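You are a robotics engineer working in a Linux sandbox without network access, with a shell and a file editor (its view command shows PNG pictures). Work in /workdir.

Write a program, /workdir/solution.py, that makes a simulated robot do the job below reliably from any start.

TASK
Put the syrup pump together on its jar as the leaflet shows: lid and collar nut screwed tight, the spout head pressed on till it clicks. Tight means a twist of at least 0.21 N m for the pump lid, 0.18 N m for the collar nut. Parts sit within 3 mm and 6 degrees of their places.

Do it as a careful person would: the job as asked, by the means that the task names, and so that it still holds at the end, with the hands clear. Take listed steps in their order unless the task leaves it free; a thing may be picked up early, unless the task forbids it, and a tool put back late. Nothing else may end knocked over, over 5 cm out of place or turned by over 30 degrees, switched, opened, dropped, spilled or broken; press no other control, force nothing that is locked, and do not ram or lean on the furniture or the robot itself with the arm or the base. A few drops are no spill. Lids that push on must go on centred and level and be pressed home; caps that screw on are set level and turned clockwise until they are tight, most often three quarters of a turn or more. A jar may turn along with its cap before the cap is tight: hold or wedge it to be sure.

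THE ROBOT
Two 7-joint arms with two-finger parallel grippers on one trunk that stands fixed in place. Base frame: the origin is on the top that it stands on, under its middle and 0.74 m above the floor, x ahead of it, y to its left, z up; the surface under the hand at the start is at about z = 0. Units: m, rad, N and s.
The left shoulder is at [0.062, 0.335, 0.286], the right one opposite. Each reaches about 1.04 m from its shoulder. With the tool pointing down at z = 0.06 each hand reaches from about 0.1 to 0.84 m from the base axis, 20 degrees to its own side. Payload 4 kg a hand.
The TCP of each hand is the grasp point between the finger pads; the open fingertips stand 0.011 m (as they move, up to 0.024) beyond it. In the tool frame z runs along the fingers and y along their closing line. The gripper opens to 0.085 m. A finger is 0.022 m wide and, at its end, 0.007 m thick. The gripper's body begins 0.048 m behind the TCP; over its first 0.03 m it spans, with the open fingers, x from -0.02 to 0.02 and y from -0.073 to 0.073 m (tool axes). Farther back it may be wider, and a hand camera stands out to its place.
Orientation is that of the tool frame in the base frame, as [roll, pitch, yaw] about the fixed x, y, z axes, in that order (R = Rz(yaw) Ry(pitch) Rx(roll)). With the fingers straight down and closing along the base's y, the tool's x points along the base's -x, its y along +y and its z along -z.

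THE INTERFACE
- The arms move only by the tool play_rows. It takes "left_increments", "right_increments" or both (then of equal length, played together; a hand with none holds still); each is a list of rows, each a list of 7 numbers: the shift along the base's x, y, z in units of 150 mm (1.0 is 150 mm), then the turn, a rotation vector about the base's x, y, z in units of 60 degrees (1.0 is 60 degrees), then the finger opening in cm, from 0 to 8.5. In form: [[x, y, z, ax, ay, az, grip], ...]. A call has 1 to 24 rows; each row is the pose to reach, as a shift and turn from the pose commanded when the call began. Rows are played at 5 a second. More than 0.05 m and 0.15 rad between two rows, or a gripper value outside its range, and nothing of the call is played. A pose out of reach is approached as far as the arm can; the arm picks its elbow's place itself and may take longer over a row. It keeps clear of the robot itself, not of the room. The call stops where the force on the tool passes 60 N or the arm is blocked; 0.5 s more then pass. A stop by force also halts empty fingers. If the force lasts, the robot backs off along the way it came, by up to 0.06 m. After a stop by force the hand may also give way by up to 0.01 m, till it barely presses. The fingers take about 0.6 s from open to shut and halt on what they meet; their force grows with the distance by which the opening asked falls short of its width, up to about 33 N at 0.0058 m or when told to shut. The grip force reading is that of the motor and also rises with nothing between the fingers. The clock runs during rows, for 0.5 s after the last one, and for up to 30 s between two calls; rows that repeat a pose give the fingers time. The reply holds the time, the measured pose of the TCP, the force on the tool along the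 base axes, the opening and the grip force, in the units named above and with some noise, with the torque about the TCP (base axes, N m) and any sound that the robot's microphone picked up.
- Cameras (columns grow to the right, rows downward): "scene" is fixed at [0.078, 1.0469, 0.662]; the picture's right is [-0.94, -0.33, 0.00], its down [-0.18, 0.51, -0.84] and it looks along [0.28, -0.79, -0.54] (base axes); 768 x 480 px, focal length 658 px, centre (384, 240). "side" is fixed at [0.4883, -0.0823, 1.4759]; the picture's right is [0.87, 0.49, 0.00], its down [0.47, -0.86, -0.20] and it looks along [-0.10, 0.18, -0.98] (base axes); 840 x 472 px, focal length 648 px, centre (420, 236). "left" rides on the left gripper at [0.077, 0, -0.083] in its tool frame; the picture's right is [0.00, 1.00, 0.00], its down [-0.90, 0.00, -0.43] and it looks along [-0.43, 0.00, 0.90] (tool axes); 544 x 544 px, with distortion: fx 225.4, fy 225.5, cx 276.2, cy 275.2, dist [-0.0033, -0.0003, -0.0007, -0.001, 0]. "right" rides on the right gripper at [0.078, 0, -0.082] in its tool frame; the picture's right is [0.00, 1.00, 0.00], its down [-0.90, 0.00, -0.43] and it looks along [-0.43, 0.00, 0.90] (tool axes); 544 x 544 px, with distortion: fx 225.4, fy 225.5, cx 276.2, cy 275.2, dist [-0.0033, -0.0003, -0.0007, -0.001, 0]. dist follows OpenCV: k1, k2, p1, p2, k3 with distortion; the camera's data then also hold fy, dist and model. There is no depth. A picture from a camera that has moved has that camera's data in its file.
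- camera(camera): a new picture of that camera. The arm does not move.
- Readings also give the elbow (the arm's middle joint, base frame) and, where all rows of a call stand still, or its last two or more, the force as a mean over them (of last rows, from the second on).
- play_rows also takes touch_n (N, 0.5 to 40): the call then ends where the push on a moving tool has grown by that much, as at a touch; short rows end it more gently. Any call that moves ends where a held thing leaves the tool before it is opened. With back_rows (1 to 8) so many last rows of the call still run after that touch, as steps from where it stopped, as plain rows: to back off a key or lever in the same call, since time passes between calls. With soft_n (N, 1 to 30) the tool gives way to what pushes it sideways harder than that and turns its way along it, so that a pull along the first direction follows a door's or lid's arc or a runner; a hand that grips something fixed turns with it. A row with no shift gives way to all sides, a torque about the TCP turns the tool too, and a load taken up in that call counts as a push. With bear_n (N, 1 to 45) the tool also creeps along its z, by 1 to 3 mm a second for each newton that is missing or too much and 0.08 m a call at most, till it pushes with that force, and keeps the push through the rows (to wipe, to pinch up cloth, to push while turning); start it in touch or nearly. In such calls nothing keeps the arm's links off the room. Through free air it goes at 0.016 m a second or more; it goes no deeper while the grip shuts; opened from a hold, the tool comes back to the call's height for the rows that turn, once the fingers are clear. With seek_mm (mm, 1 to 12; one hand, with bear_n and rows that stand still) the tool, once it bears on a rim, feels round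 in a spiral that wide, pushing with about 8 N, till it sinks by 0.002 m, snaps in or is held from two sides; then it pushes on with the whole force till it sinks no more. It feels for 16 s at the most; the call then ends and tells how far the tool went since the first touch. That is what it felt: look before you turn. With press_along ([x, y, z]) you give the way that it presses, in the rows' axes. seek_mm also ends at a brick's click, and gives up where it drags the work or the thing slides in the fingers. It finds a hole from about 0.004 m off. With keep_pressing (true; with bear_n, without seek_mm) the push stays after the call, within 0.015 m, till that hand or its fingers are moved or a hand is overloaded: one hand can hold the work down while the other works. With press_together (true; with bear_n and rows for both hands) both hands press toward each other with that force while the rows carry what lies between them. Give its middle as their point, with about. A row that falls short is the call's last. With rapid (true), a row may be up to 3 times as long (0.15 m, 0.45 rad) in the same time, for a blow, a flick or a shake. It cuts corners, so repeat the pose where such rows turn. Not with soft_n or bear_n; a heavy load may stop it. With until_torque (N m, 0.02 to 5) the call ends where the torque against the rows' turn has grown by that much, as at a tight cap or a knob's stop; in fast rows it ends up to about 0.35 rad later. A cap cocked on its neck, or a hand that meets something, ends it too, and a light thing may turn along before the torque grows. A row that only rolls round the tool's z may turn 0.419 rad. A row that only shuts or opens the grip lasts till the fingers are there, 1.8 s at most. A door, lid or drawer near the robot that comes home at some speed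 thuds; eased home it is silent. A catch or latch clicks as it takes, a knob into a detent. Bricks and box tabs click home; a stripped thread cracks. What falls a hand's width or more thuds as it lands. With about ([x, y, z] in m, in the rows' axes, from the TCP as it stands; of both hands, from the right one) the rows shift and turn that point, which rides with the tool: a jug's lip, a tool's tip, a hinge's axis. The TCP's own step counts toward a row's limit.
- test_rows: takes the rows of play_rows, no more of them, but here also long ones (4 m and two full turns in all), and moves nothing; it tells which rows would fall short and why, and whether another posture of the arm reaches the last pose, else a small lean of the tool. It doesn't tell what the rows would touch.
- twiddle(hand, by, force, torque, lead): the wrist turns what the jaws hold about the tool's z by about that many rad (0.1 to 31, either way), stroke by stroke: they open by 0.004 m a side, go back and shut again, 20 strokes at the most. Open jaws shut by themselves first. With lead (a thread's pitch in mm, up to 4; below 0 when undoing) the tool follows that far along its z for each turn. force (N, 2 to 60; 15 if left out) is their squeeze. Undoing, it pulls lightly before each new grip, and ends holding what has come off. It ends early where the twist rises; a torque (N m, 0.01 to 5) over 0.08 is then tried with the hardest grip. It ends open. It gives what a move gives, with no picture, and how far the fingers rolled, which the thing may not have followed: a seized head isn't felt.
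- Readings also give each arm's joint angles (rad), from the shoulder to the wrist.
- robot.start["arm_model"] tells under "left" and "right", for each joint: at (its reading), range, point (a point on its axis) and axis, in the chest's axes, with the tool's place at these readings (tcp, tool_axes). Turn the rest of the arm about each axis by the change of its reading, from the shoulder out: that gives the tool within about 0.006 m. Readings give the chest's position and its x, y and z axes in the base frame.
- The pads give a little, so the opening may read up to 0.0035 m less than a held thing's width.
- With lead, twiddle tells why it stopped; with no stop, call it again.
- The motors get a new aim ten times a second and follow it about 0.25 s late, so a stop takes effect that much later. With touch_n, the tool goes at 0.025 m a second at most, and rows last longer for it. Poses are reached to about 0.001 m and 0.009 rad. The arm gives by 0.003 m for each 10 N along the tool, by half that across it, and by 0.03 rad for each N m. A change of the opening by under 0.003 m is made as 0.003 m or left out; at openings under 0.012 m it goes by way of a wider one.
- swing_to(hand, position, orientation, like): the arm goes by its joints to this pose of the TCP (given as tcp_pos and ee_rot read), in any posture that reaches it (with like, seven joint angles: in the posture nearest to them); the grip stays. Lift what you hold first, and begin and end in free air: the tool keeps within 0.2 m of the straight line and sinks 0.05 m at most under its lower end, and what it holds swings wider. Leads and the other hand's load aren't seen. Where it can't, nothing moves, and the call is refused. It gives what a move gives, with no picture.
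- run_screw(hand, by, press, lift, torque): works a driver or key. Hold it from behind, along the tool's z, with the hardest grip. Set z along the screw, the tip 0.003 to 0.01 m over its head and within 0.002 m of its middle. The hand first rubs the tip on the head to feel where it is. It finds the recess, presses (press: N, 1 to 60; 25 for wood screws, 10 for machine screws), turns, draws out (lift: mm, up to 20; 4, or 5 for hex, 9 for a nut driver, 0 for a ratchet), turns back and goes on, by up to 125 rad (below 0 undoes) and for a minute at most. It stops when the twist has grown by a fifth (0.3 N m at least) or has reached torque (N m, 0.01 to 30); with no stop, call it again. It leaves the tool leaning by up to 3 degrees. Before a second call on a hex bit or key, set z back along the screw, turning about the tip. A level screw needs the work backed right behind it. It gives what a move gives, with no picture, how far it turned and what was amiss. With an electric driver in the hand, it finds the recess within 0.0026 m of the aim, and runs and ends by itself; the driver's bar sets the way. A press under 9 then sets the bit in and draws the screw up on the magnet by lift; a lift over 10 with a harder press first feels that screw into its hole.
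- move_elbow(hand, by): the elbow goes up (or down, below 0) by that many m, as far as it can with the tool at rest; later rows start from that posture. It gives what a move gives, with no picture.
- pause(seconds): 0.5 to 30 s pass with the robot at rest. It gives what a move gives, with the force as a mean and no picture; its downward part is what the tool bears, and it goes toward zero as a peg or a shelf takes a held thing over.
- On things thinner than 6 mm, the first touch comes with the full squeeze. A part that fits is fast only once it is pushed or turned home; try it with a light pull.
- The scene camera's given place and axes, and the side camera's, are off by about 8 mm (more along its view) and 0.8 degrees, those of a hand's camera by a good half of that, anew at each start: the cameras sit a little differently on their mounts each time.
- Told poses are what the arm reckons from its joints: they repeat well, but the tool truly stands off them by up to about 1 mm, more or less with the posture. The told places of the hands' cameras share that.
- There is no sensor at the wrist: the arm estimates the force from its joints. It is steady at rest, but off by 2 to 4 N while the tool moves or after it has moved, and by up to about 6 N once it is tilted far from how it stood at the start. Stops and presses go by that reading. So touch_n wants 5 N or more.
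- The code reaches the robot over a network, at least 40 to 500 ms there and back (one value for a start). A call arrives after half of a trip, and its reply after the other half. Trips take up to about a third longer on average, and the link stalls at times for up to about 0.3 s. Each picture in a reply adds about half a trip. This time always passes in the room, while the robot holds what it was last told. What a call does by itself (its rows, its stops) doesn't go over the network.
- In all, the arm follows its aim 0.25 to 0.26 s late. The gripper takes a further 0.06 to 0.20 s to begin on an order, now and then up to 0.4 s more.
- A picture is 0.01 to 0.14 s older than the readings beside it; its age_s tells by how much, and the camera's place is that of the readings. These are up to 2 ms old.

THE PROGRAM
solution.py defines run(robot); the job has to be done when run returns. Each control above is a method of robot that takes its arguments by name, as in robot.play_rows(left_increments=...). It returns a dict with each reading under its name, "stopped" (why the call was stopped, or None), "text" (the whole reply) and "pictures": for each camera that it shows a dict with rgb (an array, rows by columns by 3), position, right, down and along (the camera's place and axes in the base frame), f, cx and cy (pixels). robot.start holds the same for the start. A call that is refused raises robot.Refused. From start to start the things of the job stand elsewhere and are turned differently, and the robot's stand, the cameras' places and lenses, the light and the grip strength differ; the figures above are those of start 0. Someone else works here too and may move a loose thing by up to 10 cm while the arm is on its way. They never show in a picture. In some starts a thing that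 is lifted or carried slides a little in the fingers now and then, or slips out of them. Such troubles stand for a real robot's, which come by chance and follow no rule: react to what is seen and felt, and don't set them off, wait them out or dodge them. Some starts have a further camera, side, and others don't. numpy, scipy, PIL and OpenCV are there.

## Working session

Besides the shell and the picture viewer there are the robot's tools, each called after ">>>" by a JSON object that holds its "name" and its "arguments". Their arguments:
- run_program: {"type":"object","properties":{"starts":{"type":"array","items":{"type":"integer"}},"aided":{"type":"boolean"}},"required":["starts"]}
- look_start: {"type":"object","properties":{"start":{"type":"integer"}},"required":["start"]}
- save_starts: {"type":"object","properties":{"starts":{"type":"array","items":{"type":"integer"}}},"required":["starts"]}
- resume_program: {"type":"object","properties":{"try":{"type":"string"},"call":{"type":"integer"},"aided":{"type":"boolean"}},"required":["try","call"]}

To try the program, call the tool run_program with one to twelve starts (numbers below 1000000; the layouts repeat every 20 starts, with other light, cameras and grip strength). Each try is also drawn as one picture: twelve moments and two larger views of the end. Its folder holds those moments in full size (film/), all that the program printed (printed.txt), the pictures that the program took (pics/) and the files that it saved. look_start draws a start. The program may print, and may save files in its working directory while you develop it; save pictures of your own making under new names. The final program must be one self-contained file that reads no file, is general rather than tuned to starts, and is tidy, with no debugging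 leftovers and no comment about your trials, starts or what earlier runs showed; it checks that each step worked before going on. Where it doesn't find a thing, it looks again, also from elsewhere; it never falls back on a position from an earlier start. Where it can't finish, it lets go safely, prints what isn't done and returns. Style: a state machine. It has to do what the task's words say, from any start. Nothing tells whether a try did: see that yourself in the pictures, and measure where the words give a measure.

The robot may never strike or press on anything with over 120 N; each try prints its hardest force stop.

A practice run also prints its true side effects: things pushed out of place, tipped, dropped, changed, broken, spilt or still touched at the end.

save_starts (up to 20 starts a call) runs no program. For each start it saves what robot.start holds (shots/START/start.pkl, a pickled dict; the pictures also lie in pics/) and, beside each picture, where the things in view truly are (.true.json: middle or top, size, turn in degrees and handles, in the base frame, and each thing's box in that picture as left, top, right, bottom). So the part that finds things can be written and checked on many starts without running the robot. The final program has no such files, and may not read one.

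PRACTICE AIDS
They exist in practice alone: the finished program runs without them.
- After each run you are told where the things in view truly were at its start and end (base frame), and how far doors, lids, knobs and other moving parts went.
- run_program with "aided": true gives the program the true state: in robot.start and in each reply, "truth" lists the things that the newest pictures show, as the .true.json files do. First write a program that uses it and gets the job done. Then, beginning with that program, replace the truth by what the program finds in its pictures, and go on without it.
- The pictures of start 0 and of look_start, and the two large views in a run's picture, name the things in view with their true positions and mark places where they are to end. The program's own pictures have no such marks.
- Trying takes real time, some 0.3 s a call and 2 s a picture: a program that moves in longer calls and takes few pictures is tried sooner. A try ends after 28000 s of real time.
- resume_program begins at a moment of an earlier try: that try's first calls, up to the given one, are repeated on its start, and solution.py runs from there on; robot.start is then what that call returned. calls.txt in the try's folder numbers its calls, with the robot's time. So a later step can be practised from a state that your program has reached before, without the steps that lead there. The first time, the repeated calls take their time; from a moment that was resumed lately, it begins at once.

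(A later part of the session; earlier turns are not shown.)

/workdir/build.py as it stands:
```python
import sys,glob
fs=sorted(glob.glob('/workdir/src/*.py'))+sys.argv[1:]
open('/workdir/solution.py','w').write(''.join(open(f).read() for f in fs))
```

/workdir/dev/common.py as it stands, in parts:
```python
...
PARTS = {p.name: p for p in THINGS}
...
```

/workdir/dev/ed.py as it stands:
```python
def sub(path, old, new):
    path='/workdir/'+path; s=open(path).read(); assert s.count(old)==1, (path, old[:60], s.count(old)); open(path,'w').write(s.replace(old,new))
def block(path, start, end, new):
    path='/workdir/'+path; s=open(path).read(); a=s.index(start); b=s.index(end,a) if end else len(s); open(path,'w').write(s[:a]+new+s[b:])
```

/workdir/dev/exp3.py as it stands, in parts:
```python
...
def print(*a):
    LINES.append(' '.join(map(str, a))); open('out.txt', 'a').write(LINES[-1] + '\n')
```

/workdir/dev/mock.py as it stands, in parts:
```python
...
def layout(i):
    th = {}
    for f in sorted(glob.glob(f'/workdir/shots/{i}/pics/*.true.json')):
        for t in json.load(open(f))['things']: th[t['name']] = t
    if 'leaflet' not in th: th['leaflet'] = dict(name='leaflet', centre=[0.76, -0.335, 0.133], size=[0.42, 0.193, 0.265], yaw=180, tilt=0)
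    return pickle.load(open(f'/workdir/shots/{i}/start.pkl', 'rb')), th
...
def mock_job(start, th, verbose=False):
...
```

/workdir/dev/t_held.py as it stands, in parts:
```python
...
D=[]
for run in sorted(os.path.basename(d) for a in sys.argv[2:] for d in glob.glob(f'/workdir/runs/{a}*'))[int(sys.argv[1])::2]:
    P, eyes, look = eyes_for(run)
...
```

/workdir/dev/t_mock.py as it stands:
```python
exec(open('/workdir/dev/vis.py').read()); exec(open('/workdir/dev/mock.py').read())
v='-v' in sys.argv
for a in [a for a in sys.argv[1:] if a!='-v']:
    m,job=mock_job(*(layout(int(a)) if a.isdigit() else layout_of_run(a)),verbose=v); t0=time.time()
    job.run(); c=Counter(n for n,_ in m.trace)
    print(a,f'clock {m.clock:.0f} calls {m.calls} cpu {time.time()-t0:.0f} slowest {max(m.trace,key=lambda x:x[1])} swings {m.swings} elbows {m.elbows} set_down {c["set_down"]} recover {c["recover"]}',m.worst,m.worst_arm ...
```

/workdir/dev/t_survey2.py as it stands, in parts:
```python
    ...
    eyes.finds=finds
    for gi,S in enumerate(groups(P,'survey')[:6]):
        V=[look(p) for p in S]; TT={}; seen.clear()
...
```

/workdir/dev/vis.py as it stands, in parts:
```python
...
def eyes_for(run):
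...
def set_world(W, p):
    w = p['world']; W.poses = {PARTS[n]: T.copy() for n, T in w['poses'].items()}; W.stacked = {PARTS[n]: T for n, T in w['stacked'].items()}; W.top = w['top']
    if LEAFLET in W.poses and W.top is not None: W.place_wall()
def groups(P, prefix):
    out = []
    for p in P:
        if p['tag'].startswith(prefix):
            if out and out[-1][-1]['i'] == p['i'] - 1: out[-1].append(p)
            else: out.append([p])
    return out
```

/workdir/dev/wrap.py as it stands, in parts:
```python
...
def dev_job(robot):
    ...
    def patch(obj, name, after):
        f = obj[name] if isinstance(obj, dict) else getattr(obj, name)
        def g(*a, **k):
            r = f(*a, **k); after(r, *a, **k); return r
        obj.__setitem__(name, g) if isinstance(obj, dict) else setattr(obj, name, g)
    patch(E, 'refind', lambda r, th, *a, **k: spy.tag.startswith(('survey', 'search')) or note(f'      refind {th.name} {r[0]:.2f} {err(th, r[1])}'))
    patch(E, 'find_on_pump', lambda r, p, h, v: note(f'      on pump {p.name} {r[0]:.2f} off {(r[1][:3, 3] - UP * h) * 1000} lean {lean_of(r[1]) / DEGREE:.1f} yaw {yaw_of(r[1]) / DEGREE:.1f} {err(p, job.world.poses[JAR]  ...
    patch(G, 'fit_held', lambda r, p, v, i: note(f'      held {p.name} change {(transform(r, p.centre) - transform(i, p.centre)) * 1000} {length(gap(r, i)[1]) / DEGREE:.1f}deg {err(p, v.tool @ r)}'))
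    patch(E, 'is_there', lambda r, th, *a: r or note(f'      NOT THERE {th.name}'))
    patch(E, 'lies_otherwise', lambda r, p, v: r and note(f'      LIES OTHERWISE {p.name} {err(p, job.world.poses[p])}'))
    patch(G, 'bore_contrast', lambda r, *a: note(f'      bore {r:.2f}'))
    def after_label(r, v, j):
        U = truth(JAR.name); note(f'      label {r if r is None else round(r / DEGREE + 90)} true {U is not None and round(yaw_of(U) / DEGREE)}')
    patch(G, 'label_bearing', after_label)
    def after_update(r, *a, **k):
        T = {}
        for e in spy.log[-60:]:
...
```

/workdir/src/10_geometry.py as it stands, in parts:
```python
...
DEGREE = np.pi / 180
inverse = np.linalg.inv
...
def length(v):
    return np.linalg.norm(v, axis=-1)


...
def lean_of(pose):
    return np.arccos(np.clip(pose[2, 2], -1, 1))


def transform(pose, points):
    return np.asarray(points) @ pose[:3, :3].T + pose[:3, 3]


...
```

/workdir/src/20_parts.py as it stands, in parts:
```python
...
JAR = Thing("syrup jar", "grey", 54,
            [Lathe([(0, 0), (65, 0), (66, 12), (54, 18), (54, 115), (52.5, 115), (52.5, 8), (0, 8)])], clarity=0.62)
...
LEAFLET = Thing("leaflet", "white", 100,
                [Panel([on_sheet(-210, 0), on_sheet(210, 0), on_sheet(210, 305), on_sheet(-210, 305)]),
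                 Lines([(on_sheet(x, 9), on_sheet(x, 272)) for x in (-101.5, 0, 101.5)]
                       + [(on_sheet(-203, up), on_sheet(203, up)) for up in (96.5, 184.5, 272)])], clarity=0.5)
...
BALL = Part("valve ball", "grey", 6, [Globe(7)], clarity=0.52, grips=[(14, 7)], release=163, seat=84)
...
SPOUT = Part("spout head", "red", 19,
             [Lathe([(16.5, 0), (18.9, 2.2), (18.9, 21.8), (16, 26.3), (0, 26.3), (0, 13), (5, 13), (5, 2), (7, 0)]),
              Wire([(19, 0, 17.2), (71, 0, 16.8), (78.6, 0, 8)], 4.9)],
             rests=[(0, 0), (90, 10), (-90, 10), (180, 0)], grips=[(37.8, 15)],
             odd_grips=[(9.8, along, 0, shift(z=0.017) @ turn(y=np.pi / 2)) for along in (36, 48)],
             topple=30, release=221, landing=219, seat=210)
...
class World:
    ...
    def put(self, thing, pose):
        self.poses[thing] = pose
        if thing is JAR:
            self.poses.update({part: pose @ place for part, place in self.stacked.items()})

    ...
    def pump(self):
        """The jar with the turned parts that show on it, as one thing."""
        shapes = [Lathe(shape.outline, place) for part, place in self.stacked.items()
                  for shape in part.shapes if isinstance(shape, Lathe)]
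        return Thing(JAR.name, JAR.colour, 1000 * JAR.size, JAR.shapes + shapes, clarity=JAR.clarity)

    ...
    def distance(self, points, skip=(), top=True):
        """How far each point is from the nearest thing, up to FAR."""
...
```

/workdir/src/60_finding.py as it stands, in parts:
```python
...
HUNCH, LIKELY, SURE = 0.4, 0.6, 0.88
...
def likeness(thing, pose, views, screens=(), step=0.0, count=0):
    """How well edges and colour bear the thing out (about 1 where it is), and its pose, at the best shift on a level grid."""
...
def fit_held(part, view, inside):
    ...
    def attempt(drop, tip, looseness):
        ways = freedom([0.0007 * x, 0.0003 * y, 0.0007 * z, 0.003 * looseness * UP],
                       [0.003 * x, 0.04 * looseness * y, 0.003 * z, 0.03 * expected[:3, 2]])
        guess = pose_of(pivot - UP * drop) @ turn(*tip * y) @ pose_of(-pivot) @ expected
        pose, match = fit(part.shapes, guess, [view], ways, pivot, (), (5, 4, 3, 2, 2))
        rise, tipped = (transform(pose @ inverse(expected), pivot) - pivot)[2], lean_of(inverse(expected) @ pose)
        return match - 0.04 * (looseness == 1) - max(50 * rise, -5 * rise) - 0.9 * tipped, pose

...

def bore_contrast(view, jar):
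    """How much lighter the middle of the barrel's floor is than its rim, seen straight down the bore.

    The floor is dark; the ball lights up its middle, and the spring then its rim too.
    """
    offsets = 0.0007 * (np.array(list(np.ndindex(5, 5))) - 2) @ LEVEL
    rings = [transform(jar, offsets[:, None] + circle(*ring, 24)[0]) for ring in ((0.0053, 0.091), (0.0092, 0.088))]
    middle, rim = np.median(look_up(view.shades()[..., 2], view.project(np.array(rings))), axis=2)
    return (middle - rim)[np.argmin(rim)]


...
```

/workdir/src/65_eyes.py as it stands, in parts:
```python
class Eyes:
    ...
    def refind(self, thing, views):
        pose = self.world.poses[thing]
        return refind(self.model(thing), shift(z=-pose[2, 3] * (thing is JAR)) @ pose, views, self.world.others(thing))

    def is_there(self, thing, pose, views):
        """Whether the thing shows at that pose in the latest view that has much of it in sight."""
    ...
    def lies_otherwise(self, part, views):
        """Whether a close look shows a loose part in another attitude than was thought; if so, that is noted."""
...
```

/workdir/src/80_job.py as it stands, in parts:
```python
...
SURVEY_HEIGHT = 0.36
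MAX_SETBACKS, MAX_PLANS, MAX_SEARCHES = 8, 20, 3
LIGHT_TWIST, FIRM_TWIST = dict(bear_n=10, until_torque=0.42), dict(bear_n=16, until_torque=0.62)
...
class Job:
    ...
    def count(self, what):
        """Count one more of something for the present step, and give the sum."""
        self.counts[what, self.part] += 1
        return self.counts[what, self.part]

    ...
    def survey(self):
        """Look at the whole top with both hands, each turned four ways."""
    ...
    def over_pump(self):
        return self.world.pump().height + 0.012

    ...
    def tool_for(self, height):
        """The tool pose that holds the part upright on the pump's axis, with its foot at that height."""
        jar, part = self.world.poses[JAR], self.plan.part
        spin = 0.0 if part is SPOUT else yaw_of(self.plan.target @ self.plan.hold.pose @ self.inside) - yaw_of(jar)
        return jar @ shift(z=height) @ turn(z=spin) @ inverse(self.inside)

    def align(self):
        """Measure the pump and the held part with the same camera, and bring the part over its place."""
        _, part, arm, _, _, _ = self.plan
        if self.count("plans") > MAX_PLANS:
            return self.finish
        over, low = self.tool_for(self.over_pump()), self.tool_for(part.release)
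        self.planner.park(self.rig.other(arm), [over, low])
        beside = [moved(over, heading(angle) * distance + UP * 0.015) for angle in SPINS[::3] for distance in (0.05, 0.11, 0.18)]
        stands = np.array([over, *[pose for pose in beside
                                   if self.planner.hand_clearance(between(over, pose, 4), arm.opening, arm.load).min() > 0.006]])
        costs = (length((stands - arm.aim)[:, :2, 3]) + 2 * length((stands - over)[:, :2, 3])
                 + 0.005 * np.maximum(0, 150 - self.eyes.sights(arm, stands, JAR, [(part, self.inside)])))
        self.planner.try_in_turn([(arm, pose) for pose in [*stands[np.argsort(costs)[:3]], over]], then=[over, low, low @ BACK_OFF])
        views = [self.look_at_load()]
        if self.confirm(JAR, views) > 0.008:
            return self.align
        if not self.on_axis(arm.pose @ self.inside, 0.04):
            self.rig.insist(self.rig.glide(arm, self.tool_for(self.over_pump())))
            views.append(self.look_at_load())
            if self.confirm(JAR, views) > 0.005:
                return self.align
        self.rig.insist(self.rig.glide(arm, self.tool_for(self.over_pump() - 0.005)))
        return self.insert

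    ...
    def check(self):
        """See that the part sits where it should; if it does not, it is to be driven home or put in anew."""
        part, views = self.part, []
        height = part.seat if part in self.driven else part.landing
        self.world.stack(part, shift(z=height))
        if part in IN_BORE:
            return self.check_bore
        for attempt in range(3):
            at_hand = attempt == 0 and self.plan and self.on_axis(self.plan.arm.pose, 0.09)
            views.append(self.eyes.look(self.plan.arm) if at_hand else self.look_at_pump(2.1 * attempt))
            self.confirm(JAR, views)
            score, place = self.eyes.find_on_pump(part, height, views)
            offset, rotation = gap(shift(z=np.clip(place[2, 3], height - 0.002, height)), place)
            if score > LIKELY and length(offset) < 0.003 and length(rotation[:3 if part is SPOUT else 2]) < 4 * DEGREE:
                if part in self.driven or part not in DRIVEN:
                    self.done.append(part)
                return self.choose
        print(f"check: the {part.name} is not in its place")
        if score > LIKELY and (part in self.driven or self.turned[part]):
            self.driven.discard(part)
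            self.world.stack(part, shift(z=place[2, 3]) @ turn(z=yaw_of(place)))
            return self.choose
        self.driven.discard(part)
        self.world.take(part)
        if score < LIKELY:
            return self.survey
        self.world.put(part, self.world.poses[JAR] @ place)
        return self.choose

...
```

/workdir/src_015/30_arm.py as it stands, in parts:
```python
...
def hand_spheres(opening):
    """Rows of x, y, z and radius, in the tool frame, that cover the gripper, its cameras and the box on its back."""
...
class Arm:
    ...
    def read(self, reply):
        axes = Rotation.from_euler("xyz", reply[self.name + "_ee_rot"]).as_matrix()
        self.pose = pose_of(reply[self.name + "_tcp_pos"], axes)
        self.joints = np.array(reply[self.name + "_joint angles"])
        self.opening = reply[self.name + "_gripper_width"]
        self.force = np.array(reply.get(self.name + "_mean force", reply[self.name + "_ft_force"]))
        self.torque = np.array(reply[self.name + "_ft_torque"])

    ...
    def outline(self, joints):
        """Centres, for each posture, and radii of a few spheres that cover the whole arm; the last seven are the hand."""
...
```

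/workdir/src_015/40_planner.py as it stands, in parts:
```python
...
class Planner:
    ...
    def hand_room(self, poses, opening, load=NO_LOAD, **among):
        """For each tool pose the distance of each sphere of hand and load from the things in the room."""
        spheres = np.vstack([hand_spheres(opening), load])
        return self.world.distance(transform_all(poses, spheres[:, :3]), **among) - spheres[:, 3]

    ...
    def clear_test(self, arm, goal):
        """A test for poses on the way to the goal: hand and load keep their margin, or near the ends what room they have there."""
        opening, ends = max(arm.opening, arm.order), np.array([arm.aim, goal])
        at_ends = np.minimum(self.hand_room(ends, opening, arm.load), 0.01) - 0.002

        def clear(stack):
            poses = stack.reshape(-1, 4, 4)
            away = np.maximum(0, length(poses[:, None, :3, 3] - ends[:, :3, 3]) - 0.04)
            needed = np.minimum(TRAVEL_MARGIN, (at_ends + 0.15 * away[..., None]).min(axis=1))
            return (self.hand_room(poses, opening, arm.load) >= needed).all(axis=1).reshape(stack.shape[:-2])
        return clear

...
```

```bash
cd /workdir && cat > /tmp/e.py <<'E'
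exec(open('/workdir/dev/ed.py').read())
F='src/60_finding.py'
block(F,"        return match - 0.04 * (looseness == 1)","def bore_contrast(",'''        doubt = 0.07 * (looseness == 1) + max(50 * rise, -5 * rise) + min(0.2, 2.2 * tipped)
        return match + 0.5 * likeness(part, pose, [view])[0] - doubt, pose

    slid = [attempt(drop, tip, 1) for drop in (0, 0.003, 0.006, 0.009, 0.013, 0.017)
            for tip in (0, 0.12, -0.12, 0.3, -0.3, 0.5, -0.5)]
    return inverse(view.tool) @ max([attempt(0, 0, 0.15), *slid], key=score_of)[1]


''')
J='src/80_job.py'
sub(J,"return self.world.pump().height + 0.012","return self.world.pump().height + 0.019")
sub(J,"self.tool_for(self.over_pump() - 0.005)","self.tool_for(self.over_pump() - 0.011)")
sub(J,'''        if score > LIKELY and (part in self.driven or self.turned[part]):
''','''        if self.count("failed checks") > MAX_FAILED_CHECKS:
            return self.finish
        if score > LIKELY and (part in self.driven or self.turned[part]):
''')
sub(J,"MAX_SETBACKS, MAX_PLANS, MAX_SEARCHES = 8, 20, 3","MAX_SETBACKS, MAX_PLANS, MAX_SEARCHES, MAX_FAILED_CHECKS = 8, 20, 4, 5")
L='src/40_planner.py'
sub(L,'''        at_ends = np.minimum(self.hand_room(ends, opening, arm.load), 0.01) - 0.002
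''','''        enough = np.repeat([0.01, 0.018], [len(hand_spheres(opening)), len(arm.load)])
        at_ends = np.minimum(self.hand_room(ends, opening, arm.load), enough) - 0.002
''')
E
python3 /tmp/e.py; cat dev/t_near.py; export OMP_NUM_THREADS=1; (python3 dev/t_mock.py 0 1 2 3 4 5 6 7 8 9 > /tmp/m0.txt 2>&1 &); python3 dev/t_mock.py 10 11 12 13 14 15 16 17 18 19 > /tmp/m1.txt 2>&1; sleep 15; cat /tmp/m0.txt /tmp/m1.txt | grep -v "put together" | sed 's/slowest.*swings/swings/' | cut -c1-220
```

```text
exec(open('/workdir/dev/vis.py').read()); exec(open('/workdir/dev/mock.py').read())
CASES = [(LID, 0), (SPOUT, 1), (SPOUT, 0), (NUT, 0), (NUT, 1), (BUSH, 1), (BUSH, 0), (RING, 1), (RING, 0), (SPRING, 1), (PLUNGER, 1), (BARREL, 0), (BALL, 0)]
for a in [int(a) for a in sys.argv[1:] if a.isdigit()]:
  for near in (JAR, RACK, LEAFLET):
    for k, (part, r) in enumerate(CASES):
        m, job = mock_job(*layout(a), verbose=False); W = m.world; rng = np.random.default_rng(a * 100 + k)
        for p in STEPS[:STEPS.index(part)]:
            W.stack(p, shift(z=p.seat)); job.done.append(p); job.driven.add(p)
        while True:
            spot = W.poses[near][:3, 3] * (1, 1, 0) + np.r_[rng.uniform(-0.25, 0.25, 2), 0]
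            T = part.resting(turn(z=rng.uniform(0, 6.3)) @ (part.rests + part.leans)[r], spot)
            pts = transform(T, part.corners)
            d = W.distance(pts, [part], top=False).min()
            if near is LEAFLET and transform(inverse(W.poses[LEAFLET]), spot)[1] > -0.09: continue
            if 0.0 < d < 0.003 and W.distance(pts, [part, near], top=False).min() > 0.02: break
        W.poses[part] = T
        job.eyes.update([]); job.world.stacked = dict(W.stacked); job.label_read = True
        steps = []; t0 = time.time(); state = job.choose
        try:
            for _ in range(26):
                state = state()
                if state.__name__ == 'approach':
                    p = job.plan; steps.append(f"w{1000*p.hold.width:.0f} t{180 - lean_of(p.hold.pose) / DEGREE:.0f}->{lean_of(p.target) / DEGREE:.0f} c{p.cost:.1f}" + ' F' * p.final)
                    if p.final: break
        except Setback as e: steps.append('SETBACK ' + str(e)[:12])
        if len(steps) > 2 or 'SETB' in steps[-1]: print(a, near.name, part.name, round(lean_of(T) / DEGREE), spot[:2], f'cpu {time.time() - t0:.0f}', ' | '.join(steps), flush=True)
0 clock 517 calls 318 cpu 29 swings 1 elbows 0 set_down 0 recover 0 (0.0007, 'grip pump barrel') (0.0627, 'insert pump barrel') carry rows 105 mean 0.134 max 0.24 lsw 0
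1 clock 554 calls 342 cpu 37 swings 1 elbows 0 set_down 1 recover 0 (0.0005, 'insert pump spring') (-0.0328, 'survey pump lid') carry rows 203 mean 0.127 max 0.26 lsw 1
2 clock 536 calls 330 cpu 29 swings 1 elbows 0 set_down 0 recover 0 (0.0005, 'insert valve ball') (-0.0193, 'survey pump lid') carry rows 137 mean 0.148 max 0.26 lsw 0
3 clock 571 calls 345 cpu 37 swings 1 elbows 0 set_down 1 recover 0 (0.0005, 'insert valve ball') (0.0166, 'survey pump lid') carry rows 190 mean 0.118 max 0.24 lsw 0
4 clock 604 calls 353 cpu 35 swings 0 elbows 0 set_down 1 recover 0 (0.0005, 'insert pump spring') (0.036, 'approach collar nut') carry rows 321 mean 0.137 max 0.26 lsw 0
5 clock 536 calls 324 cpu 28 swings 1 elbows 0 set_down 0 recover 0 (0.0005, 'insert valve ball') (0.0368, 'approach pump barrel') carry rows 183 mean 0.130 max 0.26 lsw 0
6 clock 551 calls 334 cpu 30 swings 1 elbows 0 set_down 0 recover 0 (0.0005, 'insert valve ball') (0.06, 'insert pump barrel') carry rows 140 mean 0.142 max 0.26 lsw 0
7 clock 510 calls 322 cpu 27 swings 0 elbows 0 set_down 0 recover 0 (0.0003, 'release pump barrel') (0.0371, 'check pump barrel') carry rows 159 mean 0.134 max 0.24 lsw 0
8 clock 560 calls 330 cpu 31 swings 1 elbows 0 set_down 0 recover 0 (0.0005, 'insert valve ball') (0.041, 'approach pump barrel') carry rows 176 mean 0.189 max 0.30 lsw 0
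9 clock 539 calls 321 cpu 33 swings 1 elbows 0 set_down 0 recover 0 (0.0005, 'insert pump spring') (0.036, 'approach collar nut') carry rows 185 mean 0.134 max 0.24 lsw 0
10 clock 554 calls 347 cpu 31 swings 0 elbows 0 set_down 1 recover 0 (0.0005, 'insert pump spring') (0.0407, 'approach valve ball') carry rows 156 mean 0.121 max 0.32 lsw 0
11 clock 550 calls 328 cpu 32 swings 1 elbows 0 set_down 0 recover 0 (0.0007, 'insert pump barrel') (0.0213, 'approach spout head') carry rows 160 mean 0.147 max 0.24 lsw 0
12 clock 502 calls 318 cpu 33 swings 0 elbows 1 set_down 0 recover 0 (0.0005, 'insert valve ball') (0.0076, 'survey pump lid') carry rows 112 mean 0.140 max 0.29 lsw 0
13 clock 537 calls 329 cpu 30 swings 0 elbows 0 set_down 0 recover 0 (0.0005, 'insert valve ball') (-0.0073, 'survey pump lid') carry rows 114 mean 0.128 max 0.24 lsw 0
14 clock 549 calls 326 cpu 31 swings 0 elbows 0 set_down 0 recover 0 (0.0005, 'insert pump spring') (0.061, 'insert pump barrel') carry rows 175 mean 0.145 max 0.26 lsw 0
15 clock 582 calls 355 cpu 40 swings 1 elbows 0 set_down 2 recover 0 (0.0005, 'insert valve ball') (0.0417, 'align spout head') carry rows 247 mean 0.174 max 0.59 lsw 0
16 clock 547 calls 327 cpu 30 swings 1 elbows 0 set_down 0 recover 0 (0.0005, 'insert pump spring') (0.0196, 'approach spout head') carry rows 170 mean 0.192 max 0.30 lsw 0
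17 clock 551 calls 345 cpu 32 swings 0 elbows 0 set_down 1 recover 0 (0.0005, 'insert pump spring') (0.0619, 'insert pump barrel') carry rows 202 mean 0.152 max 0.30 lsw 0
18 clock 584 calls 347 cpu 36 swings 0 elbows 0 set_down 1 recover 0 (0.0005, 'insert valve ball') (0.0164, 'approach guide bush') carry rows 273 mean 0.166 max 0.74 lsw 0
19 clock 528 calls 322 cpu 31 swings 1 elbows 0 set_down 0 recover 0 (0.0011, 'insert pump spring') (0.0158, 'approach spout head') carry rows 131 mean 0.171 max 0.30 lsw 0
```

```bash
cd /workdir && cat > /tmp/t.py <<'E'
exec(open('/workdir/dev/vis.py').read()); exec(open('/workdir/dev/mock.py').read())
for a in range(20):
    m,job=mock_job(*layout(a)); worst={}
    def watch(n,m=m):
        A=m.arms[n]; c,r=A.outline(m.q[n][None]); c=c[0]; W=m.world
        for nm,d in [('wall',min(l-c@nn for nn,l in W.walls)-r)]+[(t.name,np.min([s.distance(transform(inverse(T),c)) for s in t.solids],axis=0)-r) for t,T in W.poses.items() if t in (LEAFLET,JAR)]+[('post',np.where(np.arange(len(r))>1,np.min([p.distance(c) for p in W.posts],axis=0)-r,1))]:
            i=np.argmin(d); worst[nm]=min(worst.get(nm,(9,)),(round(float(d[i]),3),n,int(i),c[i].round(2).tolist()))
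    m.watch=watch; job.survey(); print(a,{k:v for k,v in worst.items() if v[0]<0.04},m.world.walls[0][1].round(2) if hasattr(m.world.walls[0][1],'round') else '')
E
OMP_NUM_THREADS=1 python3 /tmp/t.py; OMP_NUM_THREADS=1 timeout 400 python3 dev/t_near.py 0
```

```text
0 {} 0.73
1 {'wall': (-0.033, 'right', 5, [0.24, -0.4, 0.66])} 0.44
2 {'wall': (-0.019, 'right', 5, [0.27, -0.39, 0.64])} 0.44
3 {'wall': (0.017, 'right', 5, [0.16, -0.35, 0.69])} 0.44
4 {} 0.71
5 {} 0.71
6 {} 0.72
7 {} 0.71
8 {} 0.72
9 {} 0.74
10 {} 0.71
11 {} 0.71
12 {'wall': (0.008, 'right', 5, [0.12, -0.36, 0.7])} 0.44
13 {'wall': (-0.007, 'right', 5, [0.17, -0.38, 0.69])} 0.44
14 {} 0.72
15 {} 0.71
16 {} 0.73
17 {} 0.71
18 {} 0.73
19 {} 0.71
0 syrup jar portion ring 0 [0.37 0.19] cpu 0 SETBACK no hand can 
0 syrup jar pump spring 90 [0.5  0.13] cpu 0 SETBACK no hand can 
0 syrup jar pump plunger 94 [0.42 0.05] cpu 0 SETBACK no hand can 
0 syrup jar pump barrel 87 [0.48 0.08] cpu 0 SETBACK no hand can 
0 syrup jar valve ball 0 [0.45 0.07] cpu 0 SETBACK no hand can 
0 leaflet portion ring 90 [0.54 0.6 ] cpu 0 SETBACK no hand can 
```

```bash
cd /workdir && for r in 013_start61 013_start62 013_start63 014_start73 013_start72; do grep -m1 " top " runs/$r/out.txt; done; sed -i "s/groups(P,'survey')\[:6\]/groups(P,'survey')[:int(os.environ.get('NS',6))]/" dev/t_survey2.py; export OMP_NUM_THREADS=1; (NS=1 python3 dev/t_survey2.py 0 010 013 014 015 > /tmp/r0.txt 2>&1 &) ; NS=1 timeout 570 python3 dev/t_survey2.py 1 010 013 014 015 > /tmp/r1.txt 2>&1; sleep 20; cat /tmp/r0.txt /tmp/r1.txt | awk 'NF>3'; cat /tmp/r0.txt /tmp/r1.txt | wc -l
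```

```text
      top [-14. -48. 111.  40.] walls [(array([-0., -1.,  0.]), np.float64(0.4700000000000227))]
      top [-14. -48. 111.  40.] walls [(array([ 0., -1.,  0.]), np.float64(0.4700000000000227))]
      top [-14. -48. 111.  40.] walls [(array([-0., -1.,  0.]), np.float64(0.4700000000000227))]
      top [-14. -48. 111.  40.] walls [(array([-0., -1., -0.]), np.float64(0.4650000000000228))]
      top [-13. -48. 112.  40.] walls [(array([ 0., -1., -0.]), np.float64(0.4700000000000227))]
start51 0 17 barr 0.95 BAD[-2. -0.  4.  0.] lean 81
start73 0 22 barr 0.95 BAD[-1.  1.  6.  2.] lean 89 head 0.94 BAD[ 1.  5. -0.  2.] lean 0 spri 1.00 BAD[ 1. -4. -1.  0.] lean 0 ball 0.70
start79 0 18 barr 0.93 BAD[-0. -1.  4.  1.] lean 89
start84 0 14 ball 0.77
start86 0 13 ball 0.92 BAD[ 1. -4.  0.  0.] lean 0
start88 0 17 spri 0.79
start47 0 15 ball 0.72
start68 0 17 spri 0.74
start98 0 19 spri 0.88 BAD[ 3.  2. -1.  0.] lean 0 ball 0.78
45
```

```bash
cd /workdir && cat > dev/t_att.py <<'E'
exec(open('/workdir/dev/vis.py').read())
n=0; tm=Counter(); E={}
for run in sorted(os.path.basename(d) for a in sys.argv[2:] for d in glob.glob(f'/workdir/runs/{a}*'))[int(sys.argv[1])::2]:
    P,eyes,look=eyes_for(run); W=eyes.world
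    for G in groups(P,'approach'):
        p=G[0]; set_world(W,p); name=p['tag'].partition(' ')[2]; th=PARTS[name]
        if th in W.stacked or name not in p['T'] or th not in W.poses or W.poses[th][2,3]>0.1: continue
        t=p['T'][name]; V=[look(p)]; mid=lambda T: (transform(T,(0.032*(th is SPOUT),0,t['size'][2]/2))-t['centre'])*1000
        if length(mid(W.poses[th]))>15: continue
        n+=1; t0=time.time(); before=W.poses[th]; r=eyes.lies_otherwise(th,V); tm[name]=max(tm[name],round(time.time()-t0,1))
        if r: print(run,p['n'],name,'SWITCH truth',t['tilt'],'was',round(lean_of(before)/DEGREE),'now',round(lean_of(W.poses[th])/DEGREE),mid(W.poses[th])); continue
        for q in G[:2]:
            if q is not p: V.append(look(q))
            sc,T=eyes.refind(th,V); W.put(th,T)
            if not eyes.is_there(th,T,V): print(run,p['n'],name,'NOT THERE',mid(T))
        a=min(abs(lean_of(T)/DEGREE-t['tilt']),abs(180-lean_of(T)/DEGREE-t['tilt']))*(th is not BALL); E.setdefault(name,[]).append(np.r_[np.abs(mid(T)),a])
        if length(mid(T))>2.5 or a>2.5: print(run,p['n'],name,'truth',t['tilt'],'fit',round(lean_of(T)/DEGREE,1),mid(T))
print(n,dict(tm)); [print(k,np.mean(v,0)) for k,v in E.items()]
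E
export OMP_NUM_THREADS=1; (python3 dev/t_att.py 0 013 014 015 > /tmp/r0.txt 2>&1 &) ; timeout 570 python3 dev/t_att.py 1 013 014 015 > /tmp/r1.txt 2>&1; sleep 10; cat /tmp/r0.txt /tmp/r1.txt
```

```text
013_start63 207 pump plunger truth 94 fit 91.5 [ 1.87 -2.55  1.93]
013_start63 250 pump plunger truth 94 fit 94.0 [ 3.43 -2.27  0.21]
013_start63 381 portion ring NOT THERE [0.16 0.15 0.04]
014_start73 296 portion ring NOT THERE [-0.5  -0.58  0.07]
014_start83 87 pump barrel truth 87 fit 86.6 [ 1.8  -1.75  1.43]
014_start83 141 pump spring truth 0 fit 0.0 [-2.01 -1.46 -0.85]
015_start95 112 pump barrel truth 87 fit 86.6 [1.26 2.23 1.25]
015_start95 157 pump barrel truth 87 fit 86.6 [0.41 2.74 0.8 ]
015_start95 389 spout head truth 0 fit 0.0 [-1.92  2.07  0.04]
015_start95 454 spout head truth 0 fit 0.0 [-2.52  1.35 -0.06]
177 {'pump lid': 0.9, 'pump barrel': 0.4, 'valve ball': 0.1, 'pump spring': 0.5, 'pump plunger': 0.6, 'guide bush': 0.4, 'collar nut': 0.3, 'portion ring': 0.2, 'spout head': 0.8}
pump lid [0.46 0.39 0.53 0.  ]
pump barrel [0.73 0.97 0.86 0.46]
valve ball [0.53 0.67 0.01 0.  ]
pump spring [0.75 0.91 0.84 0.04]
pump plunger [0.85 0.76 0.28 0.12]
guide bush [0.61 0.76 0.41 0.  ]
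collar nut [0.63 0.58 0.46 0.  ]
portion ring [0.67 0.78 0.08 0.  ]
spout head [0.86 0.65 0.16 0.  ]
013_start66 190 pump spring truth 0 fit 0.0 [ 0.06  2.49 -0.85]
013_start68 214 collar nut NOT THERE [ 0.51  0.19 -0.5 ]
013_start70 113 pump barrel truth 87 fit 86.6 [ 2.98 -0.52  1.26]
013_start70 138 valve ball truth 0 fit 0.0 [2.58 0.45 0.  ]
013_start70 357 portion ring SWITCH truth 90 was 93 now 90 [ 2.   -1.39 -0.21]
014_start76 279 guide bush NOT THERE [ 0.07 -1.33 -0.44]
014_start78 190 guide bush truth 0 fit 0.0 [ 1.87  1.65 -0.35]
014_start78 288 portion ring NOT THERE [-0.4  -0.03  0.02]
015_start85 281 pump plunger truth 94 fit 93.5 [-1.79  3.39 -2.43]
015_start87 285 collar nut SWITCH truth 26 was 0 now 26 [ 1.1  -0.43  0.39]
015_start98 238 guide bush truth 0 fit 0.0 [ 2.56 -0.02 -0.42]
172 {'pump lid': 0.8, 'pump barrel': 0.4, 'valve ball': 0.1, 'pump spring': 0.4, 'pump plunger': 0.7, 'guide bush': 0.4, 'collar nut': 0.4, 'portion ring': 0.3, 'spout head': 0.7}
pump lid [0.64 0.62 0.59 0.01]
pump barrel [0.87 0.47 0.79 0.42]
valve ball [0.9  0.48 0.01 0.  ]
pump spring [0.77 0.83 0.82 0.  ]
pump plunger [0.66 0.94 0.26 0.02]
guide bush [0.72 0.66 0.41 0.  ]
collar nut [0.36 0.84 0.48 0.  ]
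portion ring [0.43 0.69 0.07 0.  ]
spout head [0.53 0.89 0.09 0.  ]
```

```bash
cd /workdir && for r in 013_start63 014_start73 013_start68 014_start76 014_start78; do echo $r $(grep -c "not where" runs/$r/out.txt) $(grep "not where" runs/$r/out.txt | head -3 | cut -c1-50); done; python3 build.py dev/common.py dev/wrap.py dev/drop.py && python3 -c "import ast;ast.parse(open('solution.py').read())" && OMP_NUM_THREADS=1 python3 dev/t_mock.py 3
```

```text
013_start63 4 approach: the portion ring is not where it was read_label: the syrup jar is not where it was read_label: the syrup jar is not where it was
014_start73 1 approach: the portion ring is not where it was
013_start68 4 approach: the collar nut is not where it was read_label: the syrup jar is not where it was read_label: the syrup jar is not where it was
014_start76 1 approach: the guide bush is not where it was
014_start78 1 approach: the portion ring is not where it was
the pump is put together
3 clock 571 calls 345 cpu 34 slowest ('choose', 5.881461440999999) swings 1 elbows 0 set_down 1 recover 0 (0.0005, 'insert valve ball') (0.0166, 'survey pump lid') carry rows 190 mean 0.118 max 0.24 lsw 0
```

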